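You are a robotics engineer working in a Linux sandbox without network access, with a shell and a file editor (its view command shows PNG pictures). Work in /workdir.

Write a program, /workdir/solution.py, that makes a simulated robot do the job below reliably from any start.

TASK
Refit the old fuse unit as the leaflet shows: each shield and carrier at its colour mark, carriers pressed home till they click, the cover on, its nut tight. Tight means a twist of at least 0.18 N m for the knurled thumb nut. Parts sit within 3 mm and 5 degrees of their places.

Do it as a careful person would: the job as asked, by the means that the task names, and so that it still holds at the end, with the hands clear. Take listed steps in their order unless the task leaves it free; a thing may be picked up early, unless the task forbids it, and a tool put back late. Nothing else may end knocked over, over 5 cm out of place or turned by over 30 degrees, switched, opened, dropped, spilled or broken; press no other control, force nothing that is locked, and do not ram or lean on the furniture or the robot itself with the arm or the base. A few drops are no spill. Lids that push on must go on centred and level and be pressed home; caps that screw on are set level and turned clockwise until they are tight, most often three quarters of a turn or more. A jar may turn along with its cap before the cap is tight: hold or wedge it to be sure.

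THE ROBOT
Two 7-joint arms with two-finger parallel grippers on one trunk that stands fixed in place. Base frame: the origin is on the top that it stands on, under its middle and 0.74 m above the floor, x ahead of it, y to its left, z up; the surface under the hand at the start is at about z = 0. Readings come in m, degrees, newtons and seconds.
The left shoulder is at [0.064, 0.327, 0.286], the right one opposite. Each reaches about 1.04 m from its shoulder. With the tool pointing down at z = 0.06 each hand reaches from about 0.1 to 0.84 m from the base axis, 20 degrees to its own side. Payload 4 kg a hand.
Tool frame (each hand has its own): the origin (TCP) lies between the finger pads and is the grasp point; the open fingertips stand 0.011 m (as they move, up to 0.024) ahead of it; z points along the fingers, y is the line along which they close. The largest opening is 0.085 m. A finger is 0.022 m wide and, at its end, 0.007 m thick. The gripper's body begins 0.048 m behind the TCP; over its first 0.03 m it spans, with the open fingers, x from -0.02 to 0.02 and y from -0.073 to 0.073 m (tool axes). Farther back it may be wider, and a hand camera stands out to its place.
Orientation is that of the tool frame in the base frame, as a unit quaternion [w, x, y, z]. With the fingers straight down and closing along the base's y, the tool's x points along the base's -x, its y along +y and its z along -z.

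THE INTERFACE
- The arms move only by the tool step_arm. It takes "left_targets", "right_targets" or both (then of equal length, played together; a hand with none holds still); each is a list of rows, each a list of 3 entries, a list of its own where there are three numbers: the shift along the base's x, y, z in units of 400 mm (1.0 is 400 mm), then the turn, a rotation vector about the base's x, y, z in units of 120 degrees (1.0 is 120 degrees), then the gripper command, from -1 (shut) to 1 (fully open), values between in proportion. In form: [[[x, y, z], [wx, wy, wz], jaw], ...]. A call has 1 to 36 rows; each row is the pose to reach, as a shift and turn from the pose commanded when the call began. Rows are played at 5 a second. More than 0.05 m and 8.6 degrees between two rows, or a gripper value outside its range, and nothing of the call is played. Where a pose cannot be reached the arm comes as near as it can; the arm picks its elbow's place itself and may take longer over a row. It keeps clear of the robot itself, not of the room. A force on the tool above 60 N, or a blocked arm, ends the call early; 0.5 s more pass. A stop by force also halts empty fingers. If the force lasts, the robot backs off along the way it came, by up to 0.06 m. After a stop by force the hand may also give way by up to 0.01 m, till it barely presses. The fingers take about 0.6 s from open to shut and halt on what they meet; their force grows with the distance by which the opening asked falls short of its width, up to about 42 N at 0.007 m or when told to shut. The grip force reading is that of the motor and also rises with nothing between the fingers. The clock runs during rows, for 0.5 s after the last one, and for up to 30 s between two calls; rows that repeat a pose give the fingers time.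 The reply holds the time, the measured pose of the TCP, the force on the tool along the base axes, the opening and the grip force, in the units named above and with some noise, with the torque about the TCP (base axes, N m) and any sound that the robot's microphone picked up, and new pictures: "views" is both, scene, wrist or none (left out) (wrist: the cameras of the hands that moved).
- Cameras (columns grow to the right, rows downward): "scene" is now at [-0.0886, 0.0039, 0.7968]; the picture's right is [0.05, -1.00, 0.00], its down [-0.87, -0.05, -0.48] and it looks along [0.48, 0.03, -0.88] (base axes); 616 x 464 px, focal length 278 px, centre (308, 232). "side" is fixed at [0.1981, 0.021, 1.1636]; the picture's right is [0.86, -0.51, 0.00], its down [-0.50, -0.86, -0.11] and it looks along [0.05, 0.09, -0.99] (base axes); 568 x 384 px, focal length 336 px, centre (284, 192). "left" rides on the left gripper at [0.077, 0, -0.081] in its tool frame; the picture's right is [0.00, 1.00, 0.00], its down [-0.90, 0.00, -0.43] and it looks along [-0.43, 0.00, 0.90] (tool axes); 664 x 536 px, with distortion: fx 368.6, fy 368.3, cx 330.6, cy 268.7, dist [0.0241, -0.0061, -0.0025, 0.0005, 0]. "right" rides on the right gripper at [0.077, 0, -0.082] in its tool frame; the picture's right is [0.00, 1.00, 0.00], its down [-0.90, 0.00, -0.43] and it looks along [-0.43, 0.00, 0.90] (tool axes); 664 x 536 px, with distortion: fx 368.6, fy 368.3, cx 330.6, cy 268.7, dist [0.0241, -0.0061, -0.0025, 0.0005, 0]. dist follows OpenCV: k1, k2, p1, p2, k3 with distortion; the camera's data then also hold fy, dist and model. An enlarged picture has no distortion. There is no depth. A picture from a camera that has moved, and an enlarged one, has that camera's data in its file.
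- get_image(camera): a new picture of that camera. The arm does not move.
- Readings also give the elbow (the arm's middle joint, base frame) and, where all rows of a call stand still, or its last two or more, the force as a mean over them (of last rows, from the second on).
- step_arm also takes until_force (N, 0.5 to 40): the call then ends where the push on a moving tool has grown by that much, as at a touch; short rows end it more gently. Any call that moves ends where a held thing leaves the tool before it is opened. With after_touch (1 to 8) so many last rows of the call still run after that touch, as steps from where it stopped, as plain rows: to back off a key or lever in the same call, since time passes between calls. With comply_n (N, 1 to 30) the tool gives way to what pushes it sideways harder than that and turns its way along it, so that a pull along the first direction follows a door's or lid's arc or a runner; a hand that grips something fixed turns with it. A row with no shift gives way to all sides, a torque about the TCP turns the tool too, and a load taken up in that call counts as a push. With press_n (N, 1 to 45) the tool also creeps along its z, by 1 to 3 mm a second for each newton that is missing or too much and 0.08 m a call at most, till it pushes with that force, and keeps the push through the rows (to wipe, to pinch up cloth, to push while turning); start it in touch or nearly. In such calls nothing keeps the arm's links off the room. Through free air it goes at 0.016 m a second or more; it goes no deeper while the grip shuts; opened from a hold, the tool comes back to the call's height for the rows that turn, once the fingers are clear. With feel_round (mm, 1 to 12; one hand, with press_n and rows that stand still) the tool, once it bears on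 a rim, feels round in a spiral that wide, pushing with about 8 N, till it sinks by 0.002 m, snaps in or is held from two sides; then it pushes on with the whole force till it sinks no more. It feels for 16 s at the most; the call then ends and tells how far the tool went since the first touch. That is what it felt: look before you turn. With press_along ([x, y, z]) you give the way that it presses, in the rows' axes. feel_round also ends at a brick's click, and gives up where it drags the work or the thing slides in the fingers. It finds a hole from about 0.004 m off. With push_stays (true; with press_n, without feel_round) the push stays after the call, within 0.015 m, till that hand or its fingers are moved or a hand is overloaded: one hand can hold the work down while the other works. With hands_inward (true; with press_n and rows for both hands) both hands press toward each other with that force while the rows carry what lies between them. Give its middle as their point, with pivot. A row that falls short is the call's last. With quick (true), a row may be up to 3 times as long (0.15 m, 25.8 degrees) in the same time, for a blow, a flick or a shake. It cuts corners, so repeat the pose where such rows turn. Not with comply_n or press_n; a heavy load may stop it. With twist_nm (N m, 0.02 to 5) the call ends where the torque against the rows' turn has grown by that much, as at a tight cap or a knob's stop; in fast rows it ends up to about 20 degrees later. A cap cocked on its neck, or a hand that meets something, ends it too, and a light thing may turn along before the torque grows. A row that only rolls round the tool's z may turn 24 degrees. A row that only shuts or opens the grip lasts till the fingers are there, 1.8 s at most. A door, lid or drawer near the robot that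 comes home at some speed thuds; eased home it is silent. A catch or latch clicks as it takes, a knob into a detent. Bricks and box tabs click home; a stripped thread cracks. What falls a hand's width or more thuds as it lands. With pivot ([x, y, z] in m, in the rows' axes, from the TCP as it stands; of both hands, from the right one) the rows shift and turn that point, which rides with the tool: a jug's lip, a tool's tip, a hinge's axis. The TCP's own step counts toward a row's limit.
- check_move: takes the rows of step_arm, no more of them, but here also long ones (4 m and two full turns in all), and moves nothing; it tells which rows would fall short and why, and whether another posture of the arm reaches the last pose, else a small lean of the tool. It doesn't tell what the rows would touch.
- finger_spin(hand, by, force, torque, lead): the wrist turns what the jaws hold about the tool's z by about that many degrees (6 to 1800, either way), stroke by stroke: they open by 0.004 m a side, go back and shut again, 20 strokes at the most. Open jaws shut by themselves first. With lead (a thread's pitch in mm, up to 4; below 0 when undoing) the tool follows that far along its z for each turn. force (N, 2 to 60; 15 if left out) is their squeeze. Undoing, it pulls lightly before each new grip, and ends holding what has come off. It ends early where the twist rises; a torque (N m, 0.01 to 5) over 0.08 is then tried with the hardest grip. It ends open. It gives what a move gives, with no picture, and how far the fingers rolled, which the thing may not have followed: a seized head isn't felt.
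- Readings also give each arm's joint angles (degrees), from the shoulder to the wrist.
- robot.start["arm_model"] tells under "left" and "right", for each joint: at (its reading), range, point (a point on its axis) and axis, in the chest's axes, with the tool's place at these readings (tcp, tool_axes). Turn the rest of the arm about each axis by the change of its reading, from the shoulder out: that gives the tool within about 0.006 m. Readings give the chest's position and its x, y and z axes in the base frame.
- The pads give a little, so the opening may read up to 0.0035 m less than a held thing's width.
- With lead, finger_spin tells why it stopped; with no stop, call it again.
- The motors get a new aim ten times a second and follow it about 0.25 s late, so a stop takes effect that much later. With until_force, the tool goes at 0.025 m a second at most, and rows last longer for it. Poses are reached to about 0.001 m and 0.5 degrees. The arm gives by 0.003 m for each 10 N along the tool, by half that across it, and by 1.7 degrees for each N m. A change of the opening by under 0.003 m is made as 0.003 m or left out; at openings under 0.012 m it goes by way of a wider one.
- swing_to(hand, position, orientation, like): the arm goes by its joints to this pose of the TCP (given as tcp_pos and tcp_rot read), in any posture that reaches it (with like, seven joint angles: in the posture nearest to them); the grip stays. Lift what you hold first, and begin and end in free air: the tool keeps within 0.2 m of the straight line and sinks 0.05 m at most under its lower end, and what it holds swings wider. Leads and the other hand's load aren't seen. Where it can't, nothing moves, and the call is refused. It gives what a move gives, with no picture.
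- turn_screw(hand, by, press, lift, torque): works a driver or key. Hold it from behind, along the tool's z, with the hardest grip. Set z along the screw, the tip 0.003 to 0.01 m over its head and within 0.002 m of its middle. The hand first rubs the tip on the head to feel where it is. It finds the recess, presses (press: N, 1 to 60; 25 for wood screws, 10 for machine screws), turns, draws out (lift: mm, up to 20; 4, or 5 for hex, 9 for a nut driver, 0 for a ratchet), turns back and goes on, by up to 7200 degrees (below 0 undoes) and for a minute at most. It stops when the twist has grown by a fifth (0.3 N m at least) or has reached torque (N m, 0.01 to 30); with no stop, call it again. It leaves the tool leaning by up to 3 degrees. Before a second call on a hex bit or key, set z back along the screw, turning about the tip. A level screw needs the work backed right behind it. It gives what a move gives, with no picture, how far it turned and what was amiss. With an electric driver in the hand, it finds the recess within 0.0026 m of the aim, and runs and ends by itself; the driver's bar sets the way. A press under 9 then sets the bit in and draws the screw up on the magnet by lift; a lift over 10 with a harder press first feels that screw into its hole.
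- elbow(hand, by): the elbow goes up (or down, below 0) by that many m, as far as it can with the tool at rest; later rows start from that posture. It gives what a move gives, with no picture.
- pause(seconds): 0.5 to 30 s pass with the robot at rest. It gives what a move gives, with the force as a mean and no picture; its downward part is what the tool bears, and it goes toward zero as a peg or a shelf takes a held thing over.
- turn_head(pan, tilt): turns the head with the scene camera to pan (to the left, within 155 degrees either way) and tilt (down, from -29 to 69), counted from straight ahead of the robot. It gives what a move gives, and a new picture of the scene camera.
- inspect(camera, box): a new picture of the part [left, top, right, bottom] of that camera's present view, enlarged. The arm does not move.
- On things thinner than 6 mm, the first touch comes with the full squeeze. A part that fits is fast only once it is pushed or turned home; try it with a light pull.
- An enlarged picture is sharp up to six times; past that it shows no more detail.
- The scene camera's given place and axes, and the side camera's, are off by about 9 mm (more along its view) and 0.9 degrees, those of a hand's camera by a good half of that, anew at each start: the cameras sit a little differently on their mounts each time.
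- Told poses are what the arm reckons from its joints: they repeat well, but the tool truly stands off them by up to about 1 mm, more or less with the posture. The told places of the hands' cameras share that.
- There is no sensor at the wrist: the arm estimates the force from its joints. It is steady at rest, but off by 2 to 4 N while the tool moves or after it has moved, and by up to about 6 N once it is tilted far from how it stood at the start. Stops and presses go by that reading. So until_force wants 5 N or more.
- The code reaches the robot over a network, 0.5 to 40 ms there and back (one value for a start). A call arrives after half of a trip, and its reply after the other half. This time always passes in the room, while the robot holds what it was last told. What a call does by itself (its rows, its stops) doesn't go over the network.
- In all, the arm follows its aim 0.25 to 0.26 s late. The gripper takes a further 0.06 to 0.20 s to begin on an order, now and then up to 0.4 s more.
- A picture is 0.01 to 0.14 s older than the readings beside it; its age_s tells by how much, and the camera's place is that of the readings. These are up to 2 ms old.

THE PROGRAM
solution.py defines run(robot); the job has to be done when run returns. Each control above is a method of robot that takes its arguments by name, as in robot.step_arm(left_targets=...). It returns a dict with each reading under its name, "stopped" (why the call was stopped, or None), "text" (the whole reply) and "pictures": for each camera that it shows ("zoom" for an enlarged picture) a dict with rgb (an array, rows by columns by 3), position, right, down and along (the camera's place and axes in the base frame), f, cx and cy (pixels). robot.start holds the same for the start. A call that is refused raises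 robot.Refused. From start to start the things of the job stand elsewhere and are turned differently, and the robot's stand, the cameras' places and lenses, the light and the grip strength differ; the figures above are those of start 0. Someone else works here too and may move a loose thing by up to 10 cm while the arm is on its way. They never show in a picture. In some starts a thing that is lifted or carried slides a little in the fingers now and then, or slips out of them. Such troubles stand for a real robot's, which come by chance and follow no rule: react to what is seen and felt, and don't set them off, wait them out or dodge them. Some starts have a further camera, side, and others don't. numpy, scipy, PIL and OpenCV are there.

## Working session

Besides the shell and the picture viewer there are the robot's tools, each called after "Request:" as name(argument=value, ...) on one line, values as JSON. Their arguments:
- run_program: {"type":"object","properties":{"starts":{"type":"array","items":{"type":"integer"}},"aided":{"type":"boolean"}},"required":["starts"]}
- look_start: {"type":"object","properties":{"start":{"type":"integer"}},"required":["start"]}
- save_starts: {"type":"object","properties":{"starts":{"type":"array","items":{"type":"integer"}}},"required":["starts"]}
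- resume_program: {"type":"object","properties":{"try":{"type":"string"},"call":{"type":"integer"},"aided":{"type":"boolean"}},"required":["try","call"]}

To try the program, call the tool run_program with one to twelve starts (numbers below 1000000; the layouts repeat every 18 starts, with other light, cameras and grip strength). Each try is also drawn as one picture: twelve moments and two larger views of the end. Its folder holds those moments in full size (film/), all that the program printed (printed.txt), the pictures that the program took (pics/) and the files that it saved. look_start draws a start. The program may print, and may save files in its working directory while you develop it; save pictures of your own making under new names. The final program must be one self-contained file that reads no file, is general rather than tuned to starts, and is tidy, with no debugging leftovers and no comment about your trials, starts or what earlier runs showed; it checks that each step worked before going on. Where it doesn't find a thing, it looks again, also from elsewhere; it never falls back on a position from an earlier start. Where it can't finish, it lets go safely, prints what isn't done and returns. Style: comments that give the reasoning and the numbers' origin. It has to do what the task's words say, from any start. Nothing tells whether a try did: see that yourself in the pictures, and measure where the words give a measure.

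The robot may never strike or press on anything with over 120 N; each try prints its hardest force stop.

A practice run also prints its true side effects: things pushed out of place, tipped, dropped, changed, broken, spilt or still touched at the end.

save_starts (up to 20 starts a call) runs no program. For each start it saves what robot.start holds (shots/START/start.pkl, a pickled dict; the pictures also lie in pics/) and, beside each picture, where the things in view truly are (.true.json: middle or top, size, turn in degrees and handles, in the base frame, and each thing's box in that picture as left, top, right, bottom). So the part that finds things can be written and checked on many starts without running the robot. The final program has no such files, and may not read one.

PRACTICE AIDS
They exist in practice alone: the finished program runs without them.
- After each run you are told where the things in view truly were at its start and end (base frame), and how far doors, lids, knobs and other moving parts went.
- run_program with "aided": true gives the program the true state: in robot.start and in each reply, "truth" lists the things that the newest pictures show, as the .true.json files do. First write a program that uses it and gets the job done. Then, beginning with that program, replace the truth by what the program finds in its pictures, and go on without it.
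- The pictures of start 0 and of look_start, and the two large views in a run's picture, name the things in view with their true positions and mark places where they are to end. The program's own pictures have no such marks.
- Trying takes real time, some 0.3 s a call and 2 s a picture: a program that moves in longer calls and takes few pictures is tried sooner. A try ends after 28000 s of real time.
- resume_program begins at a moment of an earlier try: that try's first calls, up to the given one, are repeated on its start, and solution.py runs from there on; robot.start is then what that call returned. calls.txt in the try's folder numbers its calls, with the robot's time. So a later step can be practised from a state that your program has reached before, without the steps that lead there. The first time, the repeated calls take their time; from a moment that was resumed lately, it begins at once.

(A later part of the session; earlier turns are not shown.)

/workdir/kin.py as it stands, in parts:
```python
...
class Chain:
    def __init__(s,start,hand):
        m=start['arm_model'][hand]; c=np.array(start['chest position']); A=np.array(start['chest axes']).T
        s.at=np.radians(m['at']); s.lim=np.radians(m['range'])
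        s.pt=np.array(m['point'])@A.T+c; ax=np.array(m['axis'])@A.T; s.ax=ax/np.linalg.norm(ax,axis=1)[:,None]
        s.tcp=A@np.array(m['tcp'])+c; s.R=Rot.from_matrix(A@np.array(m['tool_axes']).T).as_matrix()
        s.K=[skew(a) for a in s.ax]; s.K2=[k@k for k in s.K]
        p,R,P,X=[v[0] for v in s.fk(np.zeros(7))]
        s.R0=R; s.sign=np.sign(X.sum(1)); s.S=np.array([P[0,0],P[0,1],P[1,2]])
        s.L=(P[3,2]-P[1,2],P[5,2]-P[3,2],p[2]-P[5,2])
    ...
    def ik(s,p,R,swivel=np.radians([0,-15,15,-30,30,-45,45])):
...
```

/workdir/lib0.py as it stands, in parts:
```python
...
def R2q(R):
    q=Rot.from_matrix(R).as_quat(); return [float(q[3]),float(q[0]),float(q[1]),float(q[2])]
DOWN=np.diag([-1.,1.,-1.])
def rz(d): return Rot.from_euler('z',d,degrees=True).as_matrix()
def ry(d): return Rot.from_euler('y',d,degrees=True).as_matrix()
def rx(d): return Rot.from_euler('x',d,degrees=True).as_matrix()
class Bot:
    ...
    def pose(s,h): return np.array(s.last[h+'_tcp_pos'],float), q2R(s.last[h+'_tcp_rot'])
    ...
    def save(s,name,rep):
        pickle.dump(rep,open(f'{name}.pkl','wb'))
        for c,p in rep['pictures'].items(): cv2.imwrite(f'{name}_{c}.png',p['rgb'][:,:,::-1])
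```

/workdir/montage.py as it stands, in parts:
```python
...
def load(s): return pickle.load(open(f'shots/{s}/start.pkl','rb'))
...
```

View /workdir/v/a.png

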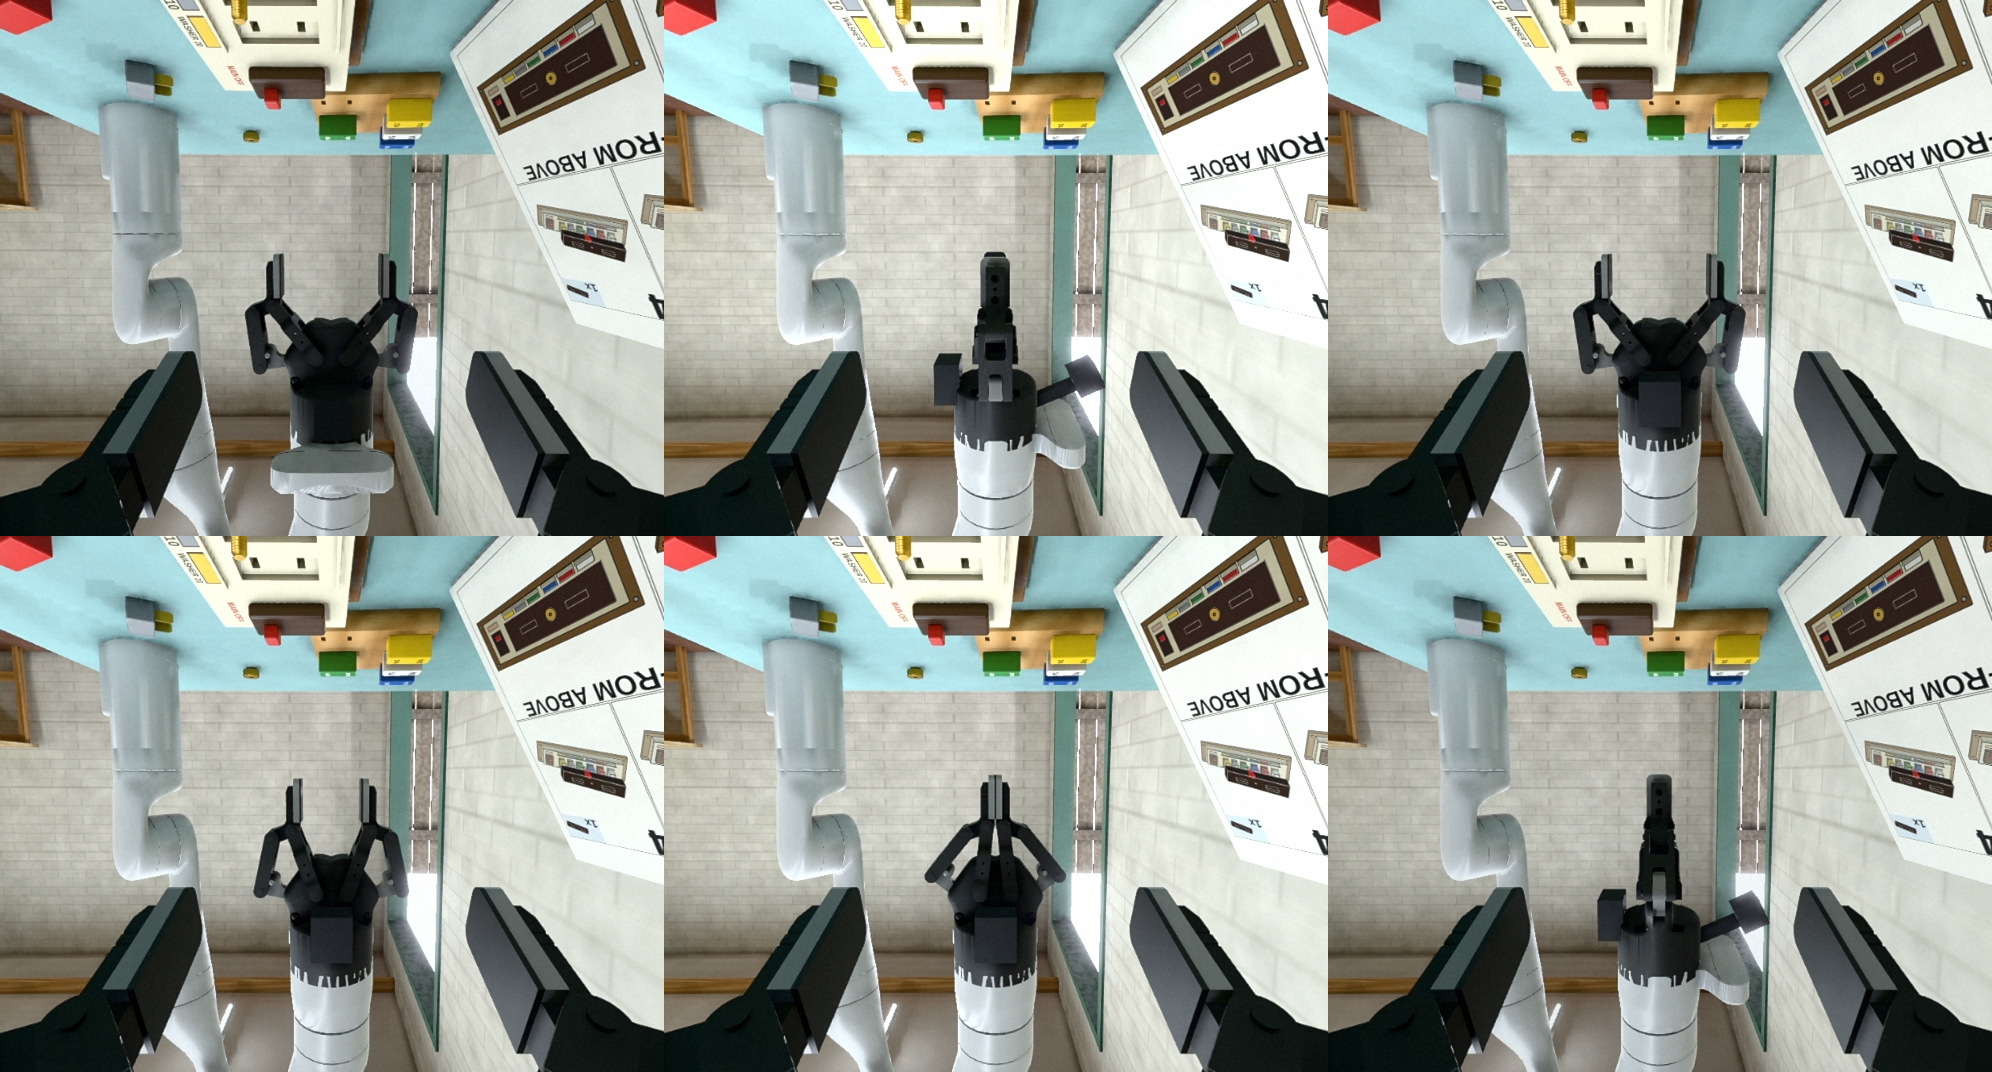

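View /workdir/v/b.png

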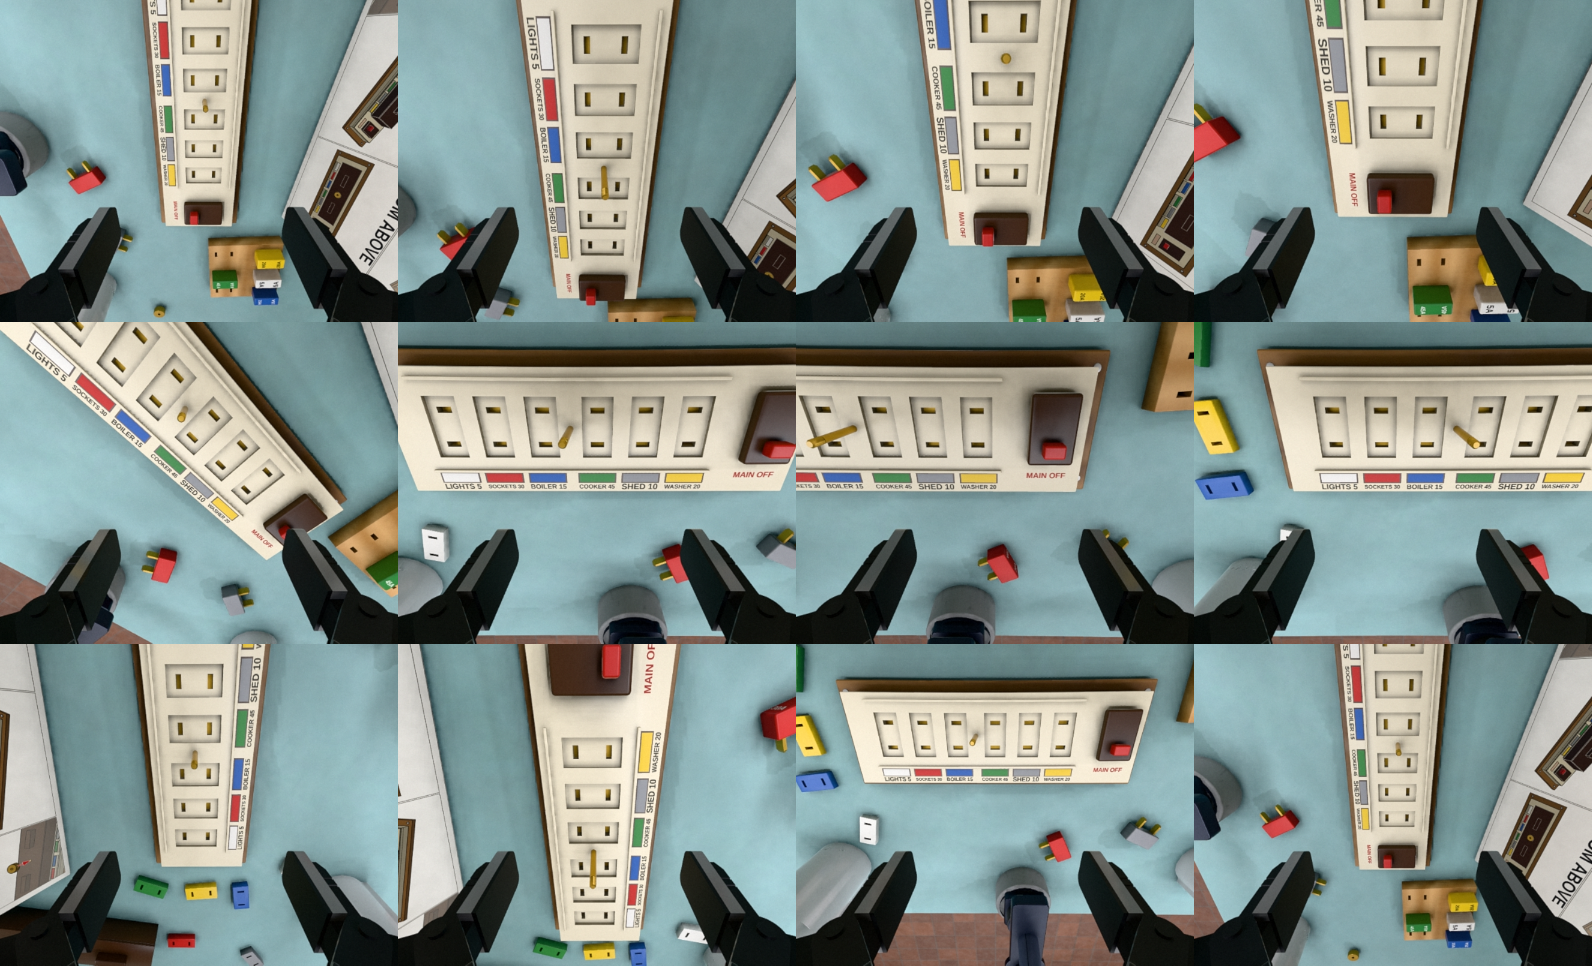

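```bash
cd /workdir; cat > tools.py <<'E'
import numpy as np,cv2,pickle
from scipy.spatial.transform import Rotation as Rot
class Cam:
    def __init__(s,p):
        s.rgb=p['rgb']; s.o=np.array(p['position'],float)
        s.R=Rot.from_matrix(np.array([p['right'],p['down'],p['along']]).T).as_matrix()
        s.K=np.array([[p['f'],0,p['cx']],[0,p.get('fy',p['f']),p['cy']],[0,0,1.]]); s.d=np.array(p.get('dist',np.zeros(5)),float)
    def proj(s,X):
        X=np.asarray(X,float); c=(X-s.o)@s.R; x=c[...,0]/c[...,2]; y=c[...,1]/c[...,2]; r=x*x+y*y
        k1,k2,p1,p2,k3=s.d; f=1+r*(k1+r*(k2+r*k3))
        return np.stack([(x*f+2*p1*x*y+p2*(r+2*x*x))*s.K[0,0]+s.K[0,2],(y*f+p1*(r+2*y*y)+2*p2*x*y)*s.K[1,1]+s.K[1,2]],-1)
    def ray(s,uv):
        n=cv2.undistortPoints(np.array(uv,float).reshape(-1,1,2),s.K,s.d).reshape(-1,2)
        return np.c_[n,np.ones(len(n))]@s.R.T
    def onz(s,uv,z):
        r=s.ray(uv); return s.o+r*((z-s.o[2])/r[:,2])[:,None]
    def rect(s,o,a,b,ra,rb,res,grid=0.01):
        A=np.arange(ra[0],ra[1],res); B=np.arange(rb[0],rb[1],res)
        X=o+A[None,:,None]*np.array(a)+B[:,None,None]*np.array(b); uv=s.proj(X).astype(np.float32)
        im=cv2.remap(s.rgb[:,:,::-1].copy(),uv[...,0],uv[...,1],cv2.INTER_CUBIC)
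        if grid:
            g=im.copy()
            for k in range(int(np.ceil(ra[0]/grid)),int(ra[1]/grid)+1):
                x=int(round((k*grid-ra[0])/res)); cv2.line(g,(x,0),(x,im.shape[0]),(0,0,255) if k%5==0 else (255,0,255),1)
                if k%2==0: cv2.putText(im,str(round(k*grid*1000)),(x+1,10),0,.35,(0,0,255),1); cv2.putText(g,str(round(k*grid*1000)),(x+1,10),0,.35,(0,0,255),1)
            for k in range(int(np.ceil(rb[0]/grid)),int(rb[1]/grid)+1):
                y=int(round((k*grid-rb[0])/res)); cv2.line(g,(0,y),(im.shape[1],y),(0,0,255) if k%5==0 else (255,0,255),1)
                if k%2==0: cv2.putText(im,str(round(k*grid*1000)),(1,y-1),0,.35,(0,0,255),1); cv2.putText(g,str(round(k*grid*1000)),(1,y-1),0,.35,(0,0,255),1)
            im=cv2.addWeighted(im,.7,g,.3,0)
        return im
E
python3 -c "
from tools import *
from lib0 import *
ims=[]
for n,yaw,ax in [('g1',-180,0),('g5',-180,0),('g2',-270,1),('g3',-270,1),('g4',-270,1)]:
    c=Cam(pickle.load(open(f'runs/003_start0/{n}.pkl','rb'))['pictures']['left']); R=rz(yaw)@DOWN
    im=c.rect(np.array([.33,-.1,.2]),R[:,ax],R[:,2],(-.08,.11) if ax==0 else (-.09,.09),(-.22,.04),.0005)
    ims.append((255*(im/255.)**.6).astype(np.uint8))
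cv2.imwrite('v/a.png',np.hstack(ims))
"
cat > ba.py <<'E'
from tools import *
from scipy.optimize import least_squares
np.set_printoptions(precision=4,suppress=True)
views=[]
for i in range(14):
    try: d=pickle.load(open(f'runs/003_start0/u{i}.pkl','rb'))
    except: continue
    c=Cam(d['pictures']['right']); c.p,c.T=d['pose']; views.append(c)
print(len(views))
for c in views[:3]: print(c.T.T@(c.o-c.p), Rot.from_matrix(c.T.T@c.R).as_rotvec(degrees=True))
obs=[]
for k,c in enumerate(views):
    hsv=cv2.cvtColor(c.rgb,cv2.COLOR_RGB2HSV)
    for j,(h0,h1) in enumerate([(172,186),(103,118),(55,80),(20,30)]):
        m=(((hsv[...,0].astype(int)-h0)%180<=h1-h0)&(hsv[...,1]>120)&(hsv[...,2]>(160 if j==3 else 70))).astype(np.uint8)
        n,lab,st,ce=cv2.connectedComponentsWithStats(m)
        for i in range(1,n):
            x,y,w,h,a=st[i]
            if a<150 or x==0 or y==0 or x+w==m.shape[1] or y+h==m.shape[0]: continue
            ys,xs=np.nonzero(lab==i); X=c.onz(np.c_[xs,ys],0.06); wt=((X-c.o)@c.R[:,2])**3; X=(X*wt[:,None]).sum(0)/wt.sum()
            if 0.21<X[0]<0.27 and -0.08<X[1]<0.2: obs.append((k,j,c.proj(X)))
print(len(obs))
o0=[c.o.copy() for c in views]; R0=[c.R.copy() for c in views]
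def setc(x):
    for c,o,R in zip(views,o0,R0): c.o=o+c.T@x[:3]; c.R=c.T@Rot.from_rotvec(x[3:6]).as_matrix()@c.T.T@R
def res(x):
    setc(x); return np.concatenate([views[k].proj(x[6+3*j:9+3*j])-uv for k,j,uv in obs])
x0=np.r_[np.zeros(6),np.ravel([[.24,y,.06] for y in (.12,.08,.03,-.04)])]
r=least_squares(res,x0,loss='soft_l1'); print(r.x[:3],np.degrees(r.x[3:6])); print(r.x[6:].reshape(4,3)); print(np.round(res(r.x),1))
pickle.dump(views,open('v/views.pkl','wb'))
E
python3 ba.py
```

```text
14
[ 0.0771  0.0003 -0.0817] [-19.9529 -20.0446  88.3765]
[ 0.0771  0.0003 -0.0815] [-19.9809 -20.0888  88.2403]
[ 0.0772  0.0003 -0.0816] [-19.95   -20.1041  88.2538]
41
[ 0.0003 -0.001   0.0168] [ 0.117  -0.1793  0.0603]
[[ 0.248   0.141   0.0281]
 [ 0.2482  0.099   0.028 ]
 [ 0.2484  0.0508  0.0287]
 [ 0.2484 -0.0333  0.0282]]
[  0.3  -0.2   0.4  -0.2   0.2   0.3   0.3   0.3   0.2   0.3   0.3  -0.2
   0.2   0.4   0.1  -0.2   0.6  -0.5   0.1   0.9  -0.    0.5   0.    0.3
  -0.4   0.2  -0.1  -0.4   0.3   0.   -0.1   0.3  -0.2   0.2  -0.4   0.4
   0.7  -0.3   0.6  -0.5 -12.7  -0.1   0.1  -0.2   0.    0.5  -0.1   0.4
  -0.1   0.   -0.2   0.1  -0.1  -0.3  -0.1  -0.2   0.2   0.1  -0.3   0.2
  -0.4  -0.3  -0.2  -0.2  -0.2  -0.   -0.   -0.3   0.6   0.2   0.1   0.1
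  -0.    0.2  -0.1   0.   -0.2  -0.8  -0.1  -0.7  -0.4  -0.2]
```

View /workdir/v/a.png

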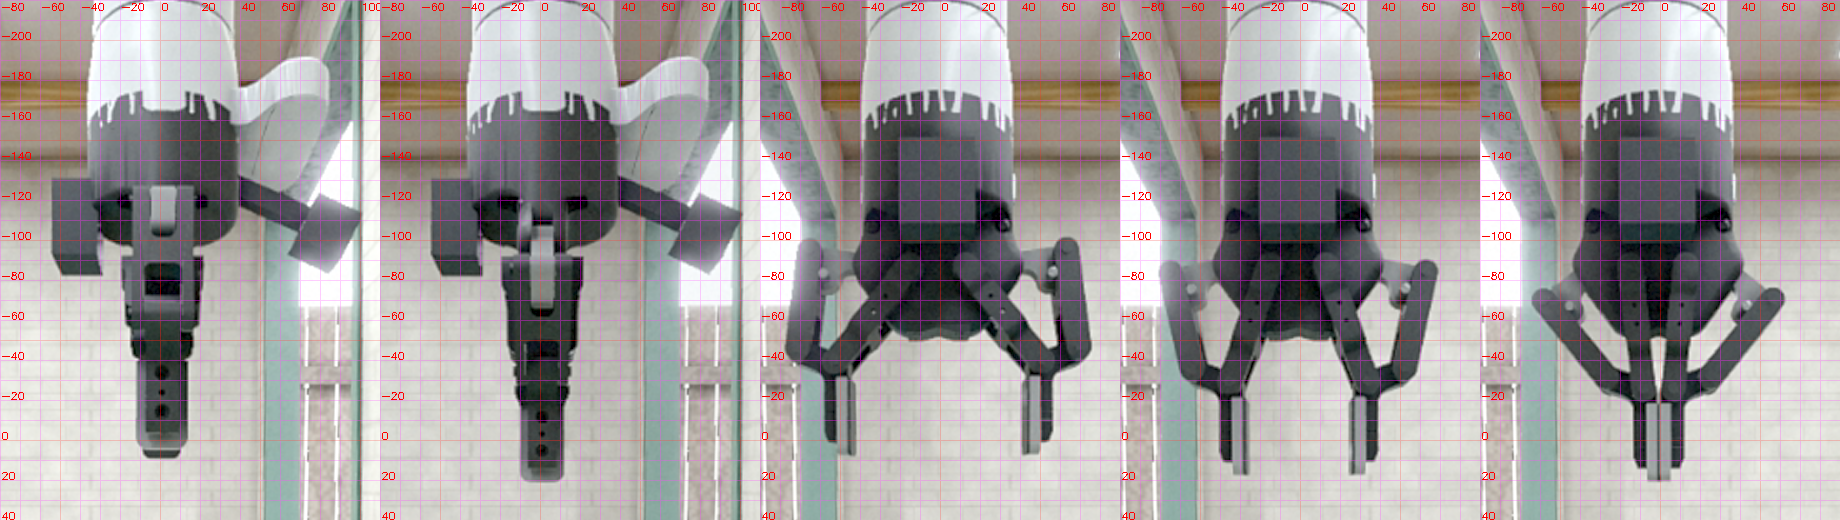

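```bash
cd /workdir
python3 -c "
from tools import *
v=pickle.load(open('v/views.pkl','rb'))
# white shield slots (top at z=0.012) fix the height offset
obs=[]
for k,c in enumerate(v):
  for cen in ([.135,.265],[.221,.324],[.288,.314],[.371,.304]):
    uv=c.proj(np.r_[cen,-0.005])
    if 30<uv[0]<630 and 30<uv[1]<340: print(k,cen,uv.round())
ims=[]
for k in (7,8,9,10):
  ims.append(np.hstack([v[k].rect(np.array([.288,.314,z]),[1,0,0],[0,-1,0],(-.04,.04),(-.03,.03),.00025) for z in (-0.009,-0.005,-0.001)]))
cv2.imwrite('v/b.png',np.vstack(ims))
ims=[v[k].rect(np.array([.30,.075,.0283]),[0,-1,0],[-1,0,0],(-.19,.25),(-.08,.09),.00025) for k in (5,10)]
cv2.imwrite('v/a.png',np.vstack(ims))
"

```

```text
7 [0.221, 0.324] [ 51. 274.]
7 [0.288, 0.314] [ 31. 176.]
10 [0.135, 0.265] [121. 311.]
10 [0.221, 0.324] [ 32. 230.]
12 [0.371, 0.304] [626. 278.]
13 [0.371, 0.304] [596. 323.]
```

View /workdir/v/a.png

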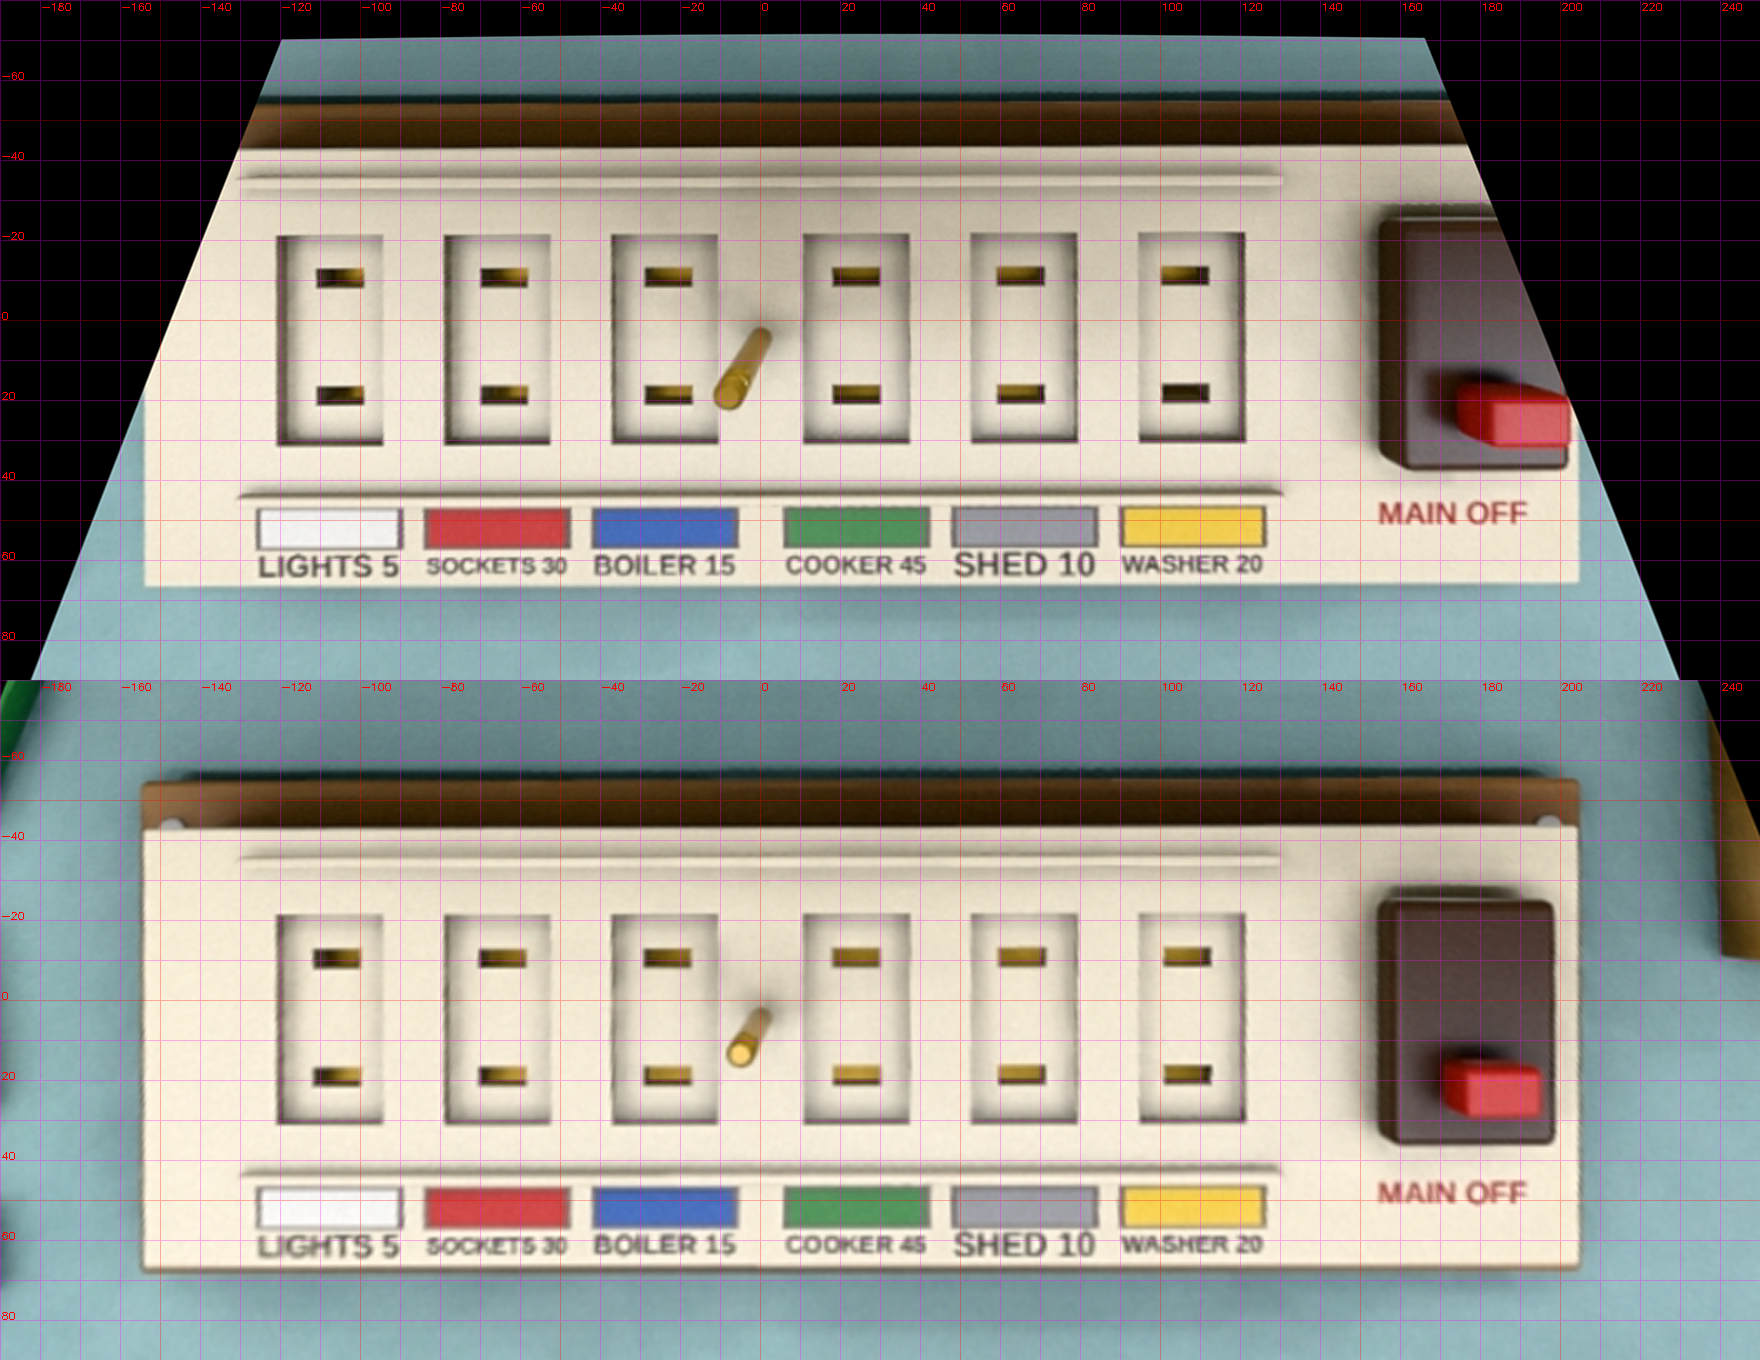

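View /workdir/v/b.png

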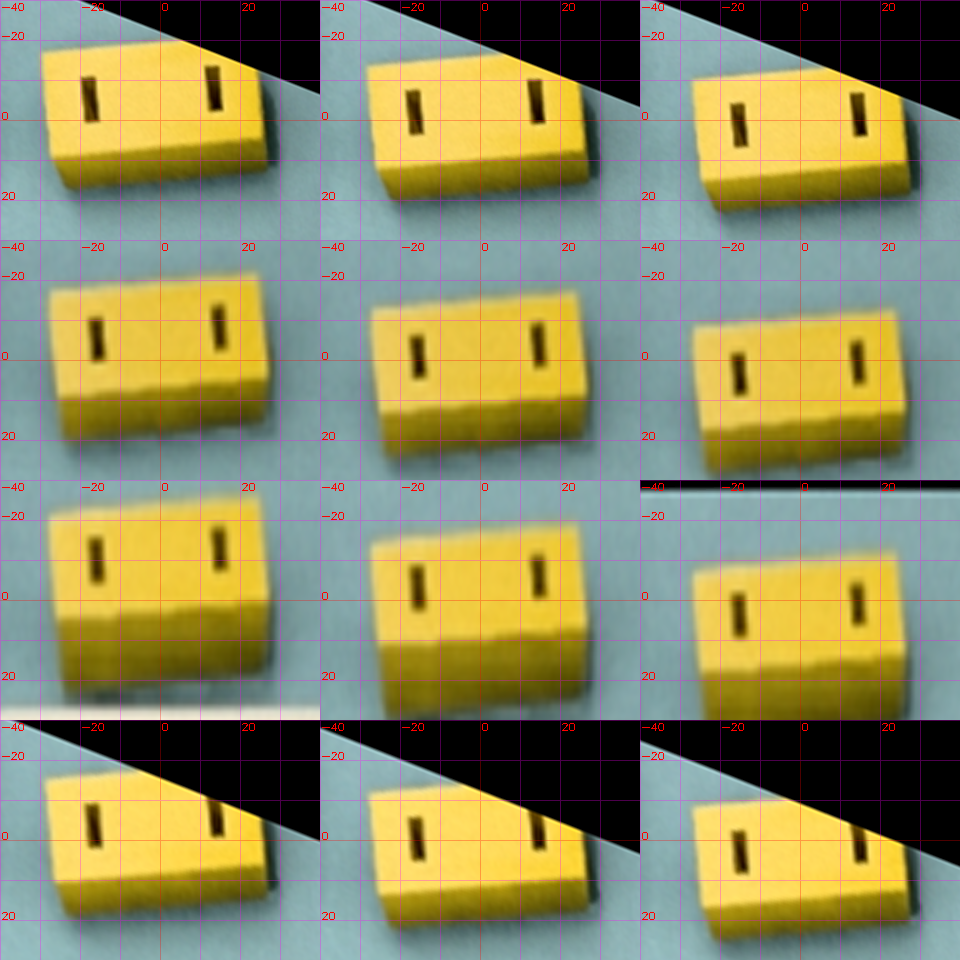

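```bash
cd /workdir
cat > ex3.py <<'E'
import time
def run(robot):
    np.set_printoptions(precision=1,suppress=True)
    b=Bot(robot); C={h:Chain(robot.start,h) for h in ('left','right')}
    def go(h,p,R,pick=None,verbose=False):
        p=np.array(p); Q=C[h].ik(p,R); q0=np.radians(b.last[h+'_joint angles'])
        if not len(Q): print('no ik',p); return False
        cost=np.abs(Q[:,2])*0.5+np.abs(Q[:,4])*0.5+(np.abs(Q[:,6])>2.9)*3
        q=Q[np.argmin(cost)]
        try: b.last=robot.swing_to(hand=h,position=list(map(float,p)),orientation=R2q(R),like=list(map(float,np.degrees(q))))
        except robot.Refused as e: print('REFUSED',p,e); return False
        return True
    def snap(h,name,box=None):
        r=robot.get_image(camera=h) if box is None else robot.inspect(camera=h,box=box); r['pose']=b.pose(h); b.save(name,r)
    go('right',[0.35,-0.3,0.33],rz(-90)@DOWN)
    go('left',[0.35,0.45,0.33],rz(90)@DOWN)
    # post from the side and from the front
    go('right',[0.05,-0.15,0.3],rz(-270)@DOWN) ; snap('right','p0')
    go('right',[0.25,-0.05,0.25],rz(0)@ry(50)@rz(-180)@DOWN); snap('right','p1')
    go('right',[0.35,-0.1,0.3],rz(-90)@DOWN)
    go('right',[0.3,0.0,0.17],rx(55)@rz(-270)@DOWN); snap('right','p2')
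    go('right',[0.35,-0.1,0.3],rz(-90)@DOWN)
    go('right',[0.3,-0.45,0.3],rz(-90)@DOWN)
    go('left',[0.3,0.2,0.3],rz(90)@DOWN)
    go('left',[0.28,0.16,0.13],rx(-40)@rz(-90)@DOWN); snap('left','p3'); snap('left','p3z',[230,130,430,290])
    go('left',[0.3,0.2,0.3],rz(-90)@DOWN)
    go('left',[0.1,0.12,0.15],rz(-25)@rx(-50)@rz(-90)@DOWN); snap('left','p4')
    go('left',[0.3,0.2,0.3],rz(-90)@DOWN)
    go('left',[0.48,0.43,0.2],rz(-12+180)@DOWN); snap('left','k0')
    go('left',[0.48,0.43,0.2],rz(-12+90)@DOWN); snap('left','k1')
    go('left',[0.42,0.4,0.3],rz(90)@DOWN);
    go('left',[0.42,0.36,0.25],rx(-50)@rz(-90)@DOWN); snap('left','l0')
    b.save('sc',robot.turn_head(pan=0,tilt=69))
    b.save('sc2',robot.turn_head(pan=70,tilt=45))
    b.save('sc3',robot.turn_head(pan=-70,tilt=45))
E
cat lib0.py kin.py ex3.py > solution.py
```

```text
(no output)
```

Request:
run_program(starts=[0])

```text
start 0: the program ran to its end; ended at 102 s after 28 calls; force stops 0; side effects: none; picture: runs/004_start0/film.png
truly, at the start (base frame, m): fuse shield middle [0.135, 0.265, 0.006], turned -104.0 degrees; fuse shield middle [0.326, 0.444, 0.006], turned -92.0 degrees; fuse shield middle [0.221, 0.324, 0.006], turned -173.0 degrees; fuse shield middle [0.371, 0.304, 0.006], turned -113.0 degrees; fuse shield middle [0.186, 0.497, 0.006], turned -147.0 degrees; fuse shield middle [0.288, 0.314, 0.006], turned -85.0 degrees; fuse cover middle [0.507, 0.412, 0.029], turned -12.0 degrees; fuse carrier middle [0.421, -0.265, 0.026], turned -87.0 degrees; fuse carrier middle [0.1, -0.052, 0.011], turned 116.0 degrees; fuse carrier middle [0.424, -0.318, 0.026], turned -87.0 degrees; fuse carrier middle [0.339, -0.27, 0.026], turned -87.0 degrees;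 fuse carrier middle [0.135, -0.195, 0.011], turned -26.0 degrees; fuse carrier middle [0.418, -0.213, 0.026], turned -87.0 degrees; knurled thumb nut middle [0.196, -0.419, 0.008], turned -61.0 degrees; fuse unit leaflet middle [0.564, 0.055, 0.133], turned -98.0 degrees; carrier holder middle [0.38, -0.268, 0.011], turned -87.0 degrees
truly, at the end (base frame, m): fuse shield middle [0.135, 0.265, 0.006], turned -104.0 degrees; fuse shield middle [0.326, 0.444, 0.006], turned -92.0 degrees; fuse shield middle [0.221, 0.324, 0.006], turned -173.0 degrees; fuse shield middle [0.371, 0.304, 0.006], turned -113.0 degrees; fuse shield middle [0.186, 0.497, 0.006], turned -147.0 degrees; fuse shield middle [0.288, 0.314, 0.006], turned -85.0 degrees; fuse cover middle [0.507, 0.412, 0.029], turned -12.0 degrees; fuse carrier middle [0.421, -0.265, 0.026], turned -87.0 degrees; fuse carrier middle [0.1, -0.052, 0.011], turned 116.0 degrees; fuse carrier middle [0.424, -0.318, 0.026], turned -87.0 degrees; fuse carrier middle [0.339, -0.27, 0.026], turned -87.0 degrees; fuse carrier middle [0.135, -0.195, 0.011], turned -26.0 degrees; fuse carrier middle [0.418, -0.213, 0.026], turned -87.0 degrees; knurled thumb nut middle [0.196, -0.419, 0.008], turned -61.0 degrees; carrier holder middle [0.38, -0.268, 0.011], turned -87.0 degrees; fuse unit leaflet middle [0.564, 0.055, 0.133], turned -98.0 degrees
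no ik [0.1 0.1 0.1]
```

```bash
cd /workdir; cd runs/004_start0; cat printed.txt; python3 -c "
import cv2,numpy as np
a=[cv2.resize(cv2.imread(f),(498,402)) for f in ['p0_right.png','p1_right.png','p2_right.png','p3_left.png','p3z_zoom.png','p4_left.png','k0_left.png','k1_left.png','l0_left.png','sc_scene.png','sc2_scene.png','sc3_scene.png']]
cv2.imwrite('/workdir/v/b.png',np.vstack([np.hstack(a[i:i+4]) for i in (0,4,8)]))
"
```

```text
no ik [0.1 0.1 0.1]
```

View /workdir/v/b.png

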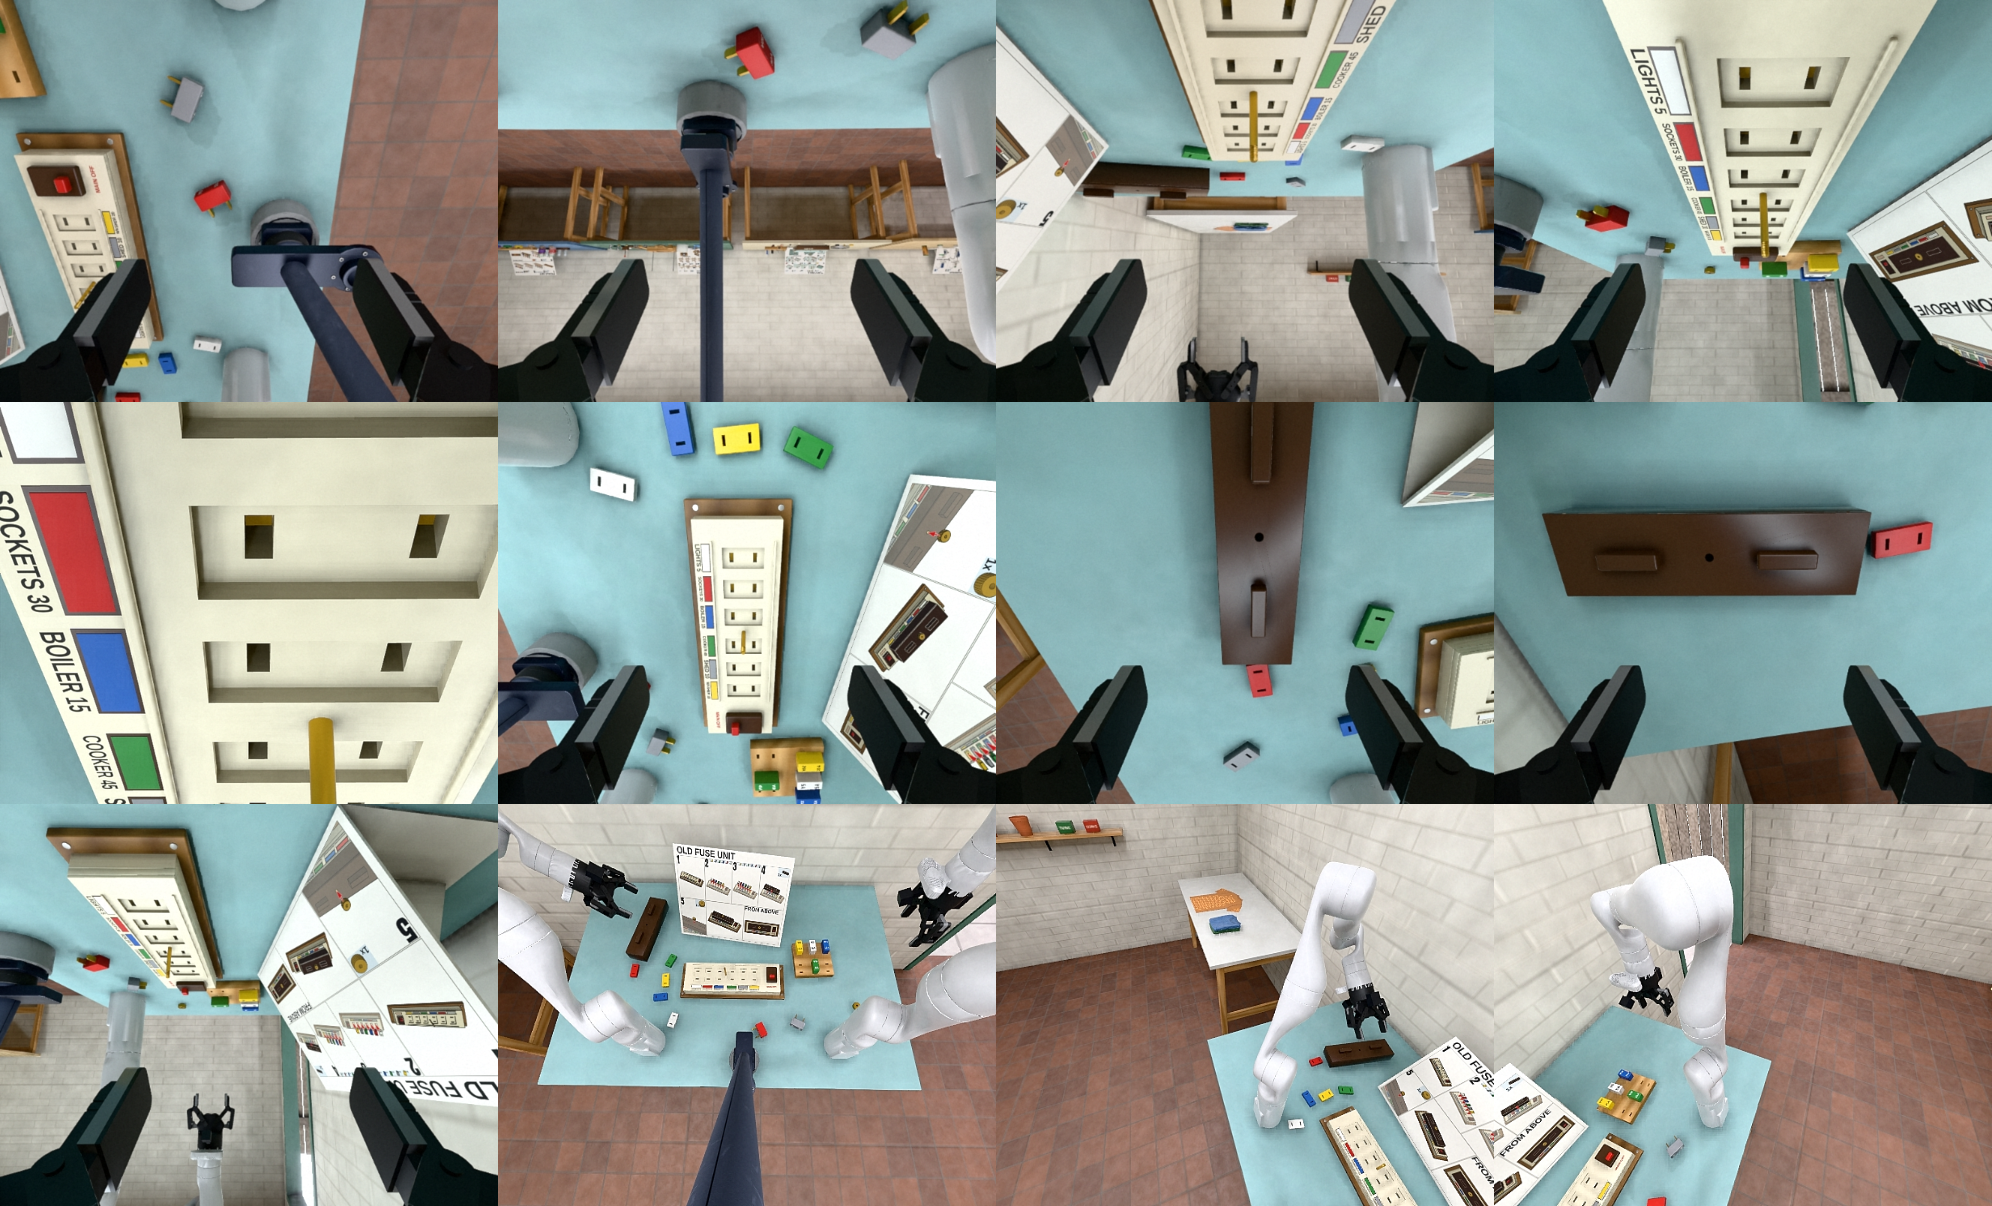

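```bash
cd /workdir; cat > m1.py <<'E'
from tools import *
def load(n,h,cam=None):
    d=pickle.load(open(f'runs/004_start0/{n}.pkl','rb')); c=Cam(d['pictures'][cam or h]); c.p,c.T=d['pose']
    if h=='right':
        c.o=c.o+c.T@[0.0003,-0.001,0.0008]; c.R=c.T@Rot.from_rotvec(np.radians([0.117,-0.179,0.06])).as_matrix()@c.T.T@c.R
    return c
a=load('p0','right').rect(np.zeros(3),[1,0,0],[0,0,-1],(-.15,.15),(-.25,.02),.0005)
b=load('p1','right').rect(np.zeros(3),[0,1,0],[0,0,-1],(-.1,.1),(-.25,.02),.0005)
c=load('p2','right').rect(np.array([.2955,.075,0]),[1,0,0],[0,0,-1],(-.03,.03),(-.135,0),.00025)
d=load('l0','left').rect(np.array([.0,.26,0]),[1,0,0],[0,0,-1],(.42,.75),(-.27,0),.0005)
top=np.hstack([x[:540] for x in (a,b,c,d)])
e=load('k1','left').rect(np.array([.507,.412,.046]),[np.cos(-.209),np.sin(-.209),0],[np.sin(-.209),-np.cos(-.209),0],(-.15,.15),(-.06,.06),.00025)
f=load('p2','right').rect(np.array([.2955,.075-.024,0.044]),[1,0,0],[0,-1,0],(-.04,.04),(-.04,.08),.00025)
bot=np.hstack([e[:480],f[:480]]); bot=np.pad(bot,((0,0),(0,top.shape[1]-bot.shape[1]),(0,0)))
cv2.imwrite('v/a.png',(255*(np.vstack([top,bot])/255.)**.7).astype(np.uint8))
E
python3 m1.py
```

```text
(no output)
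```

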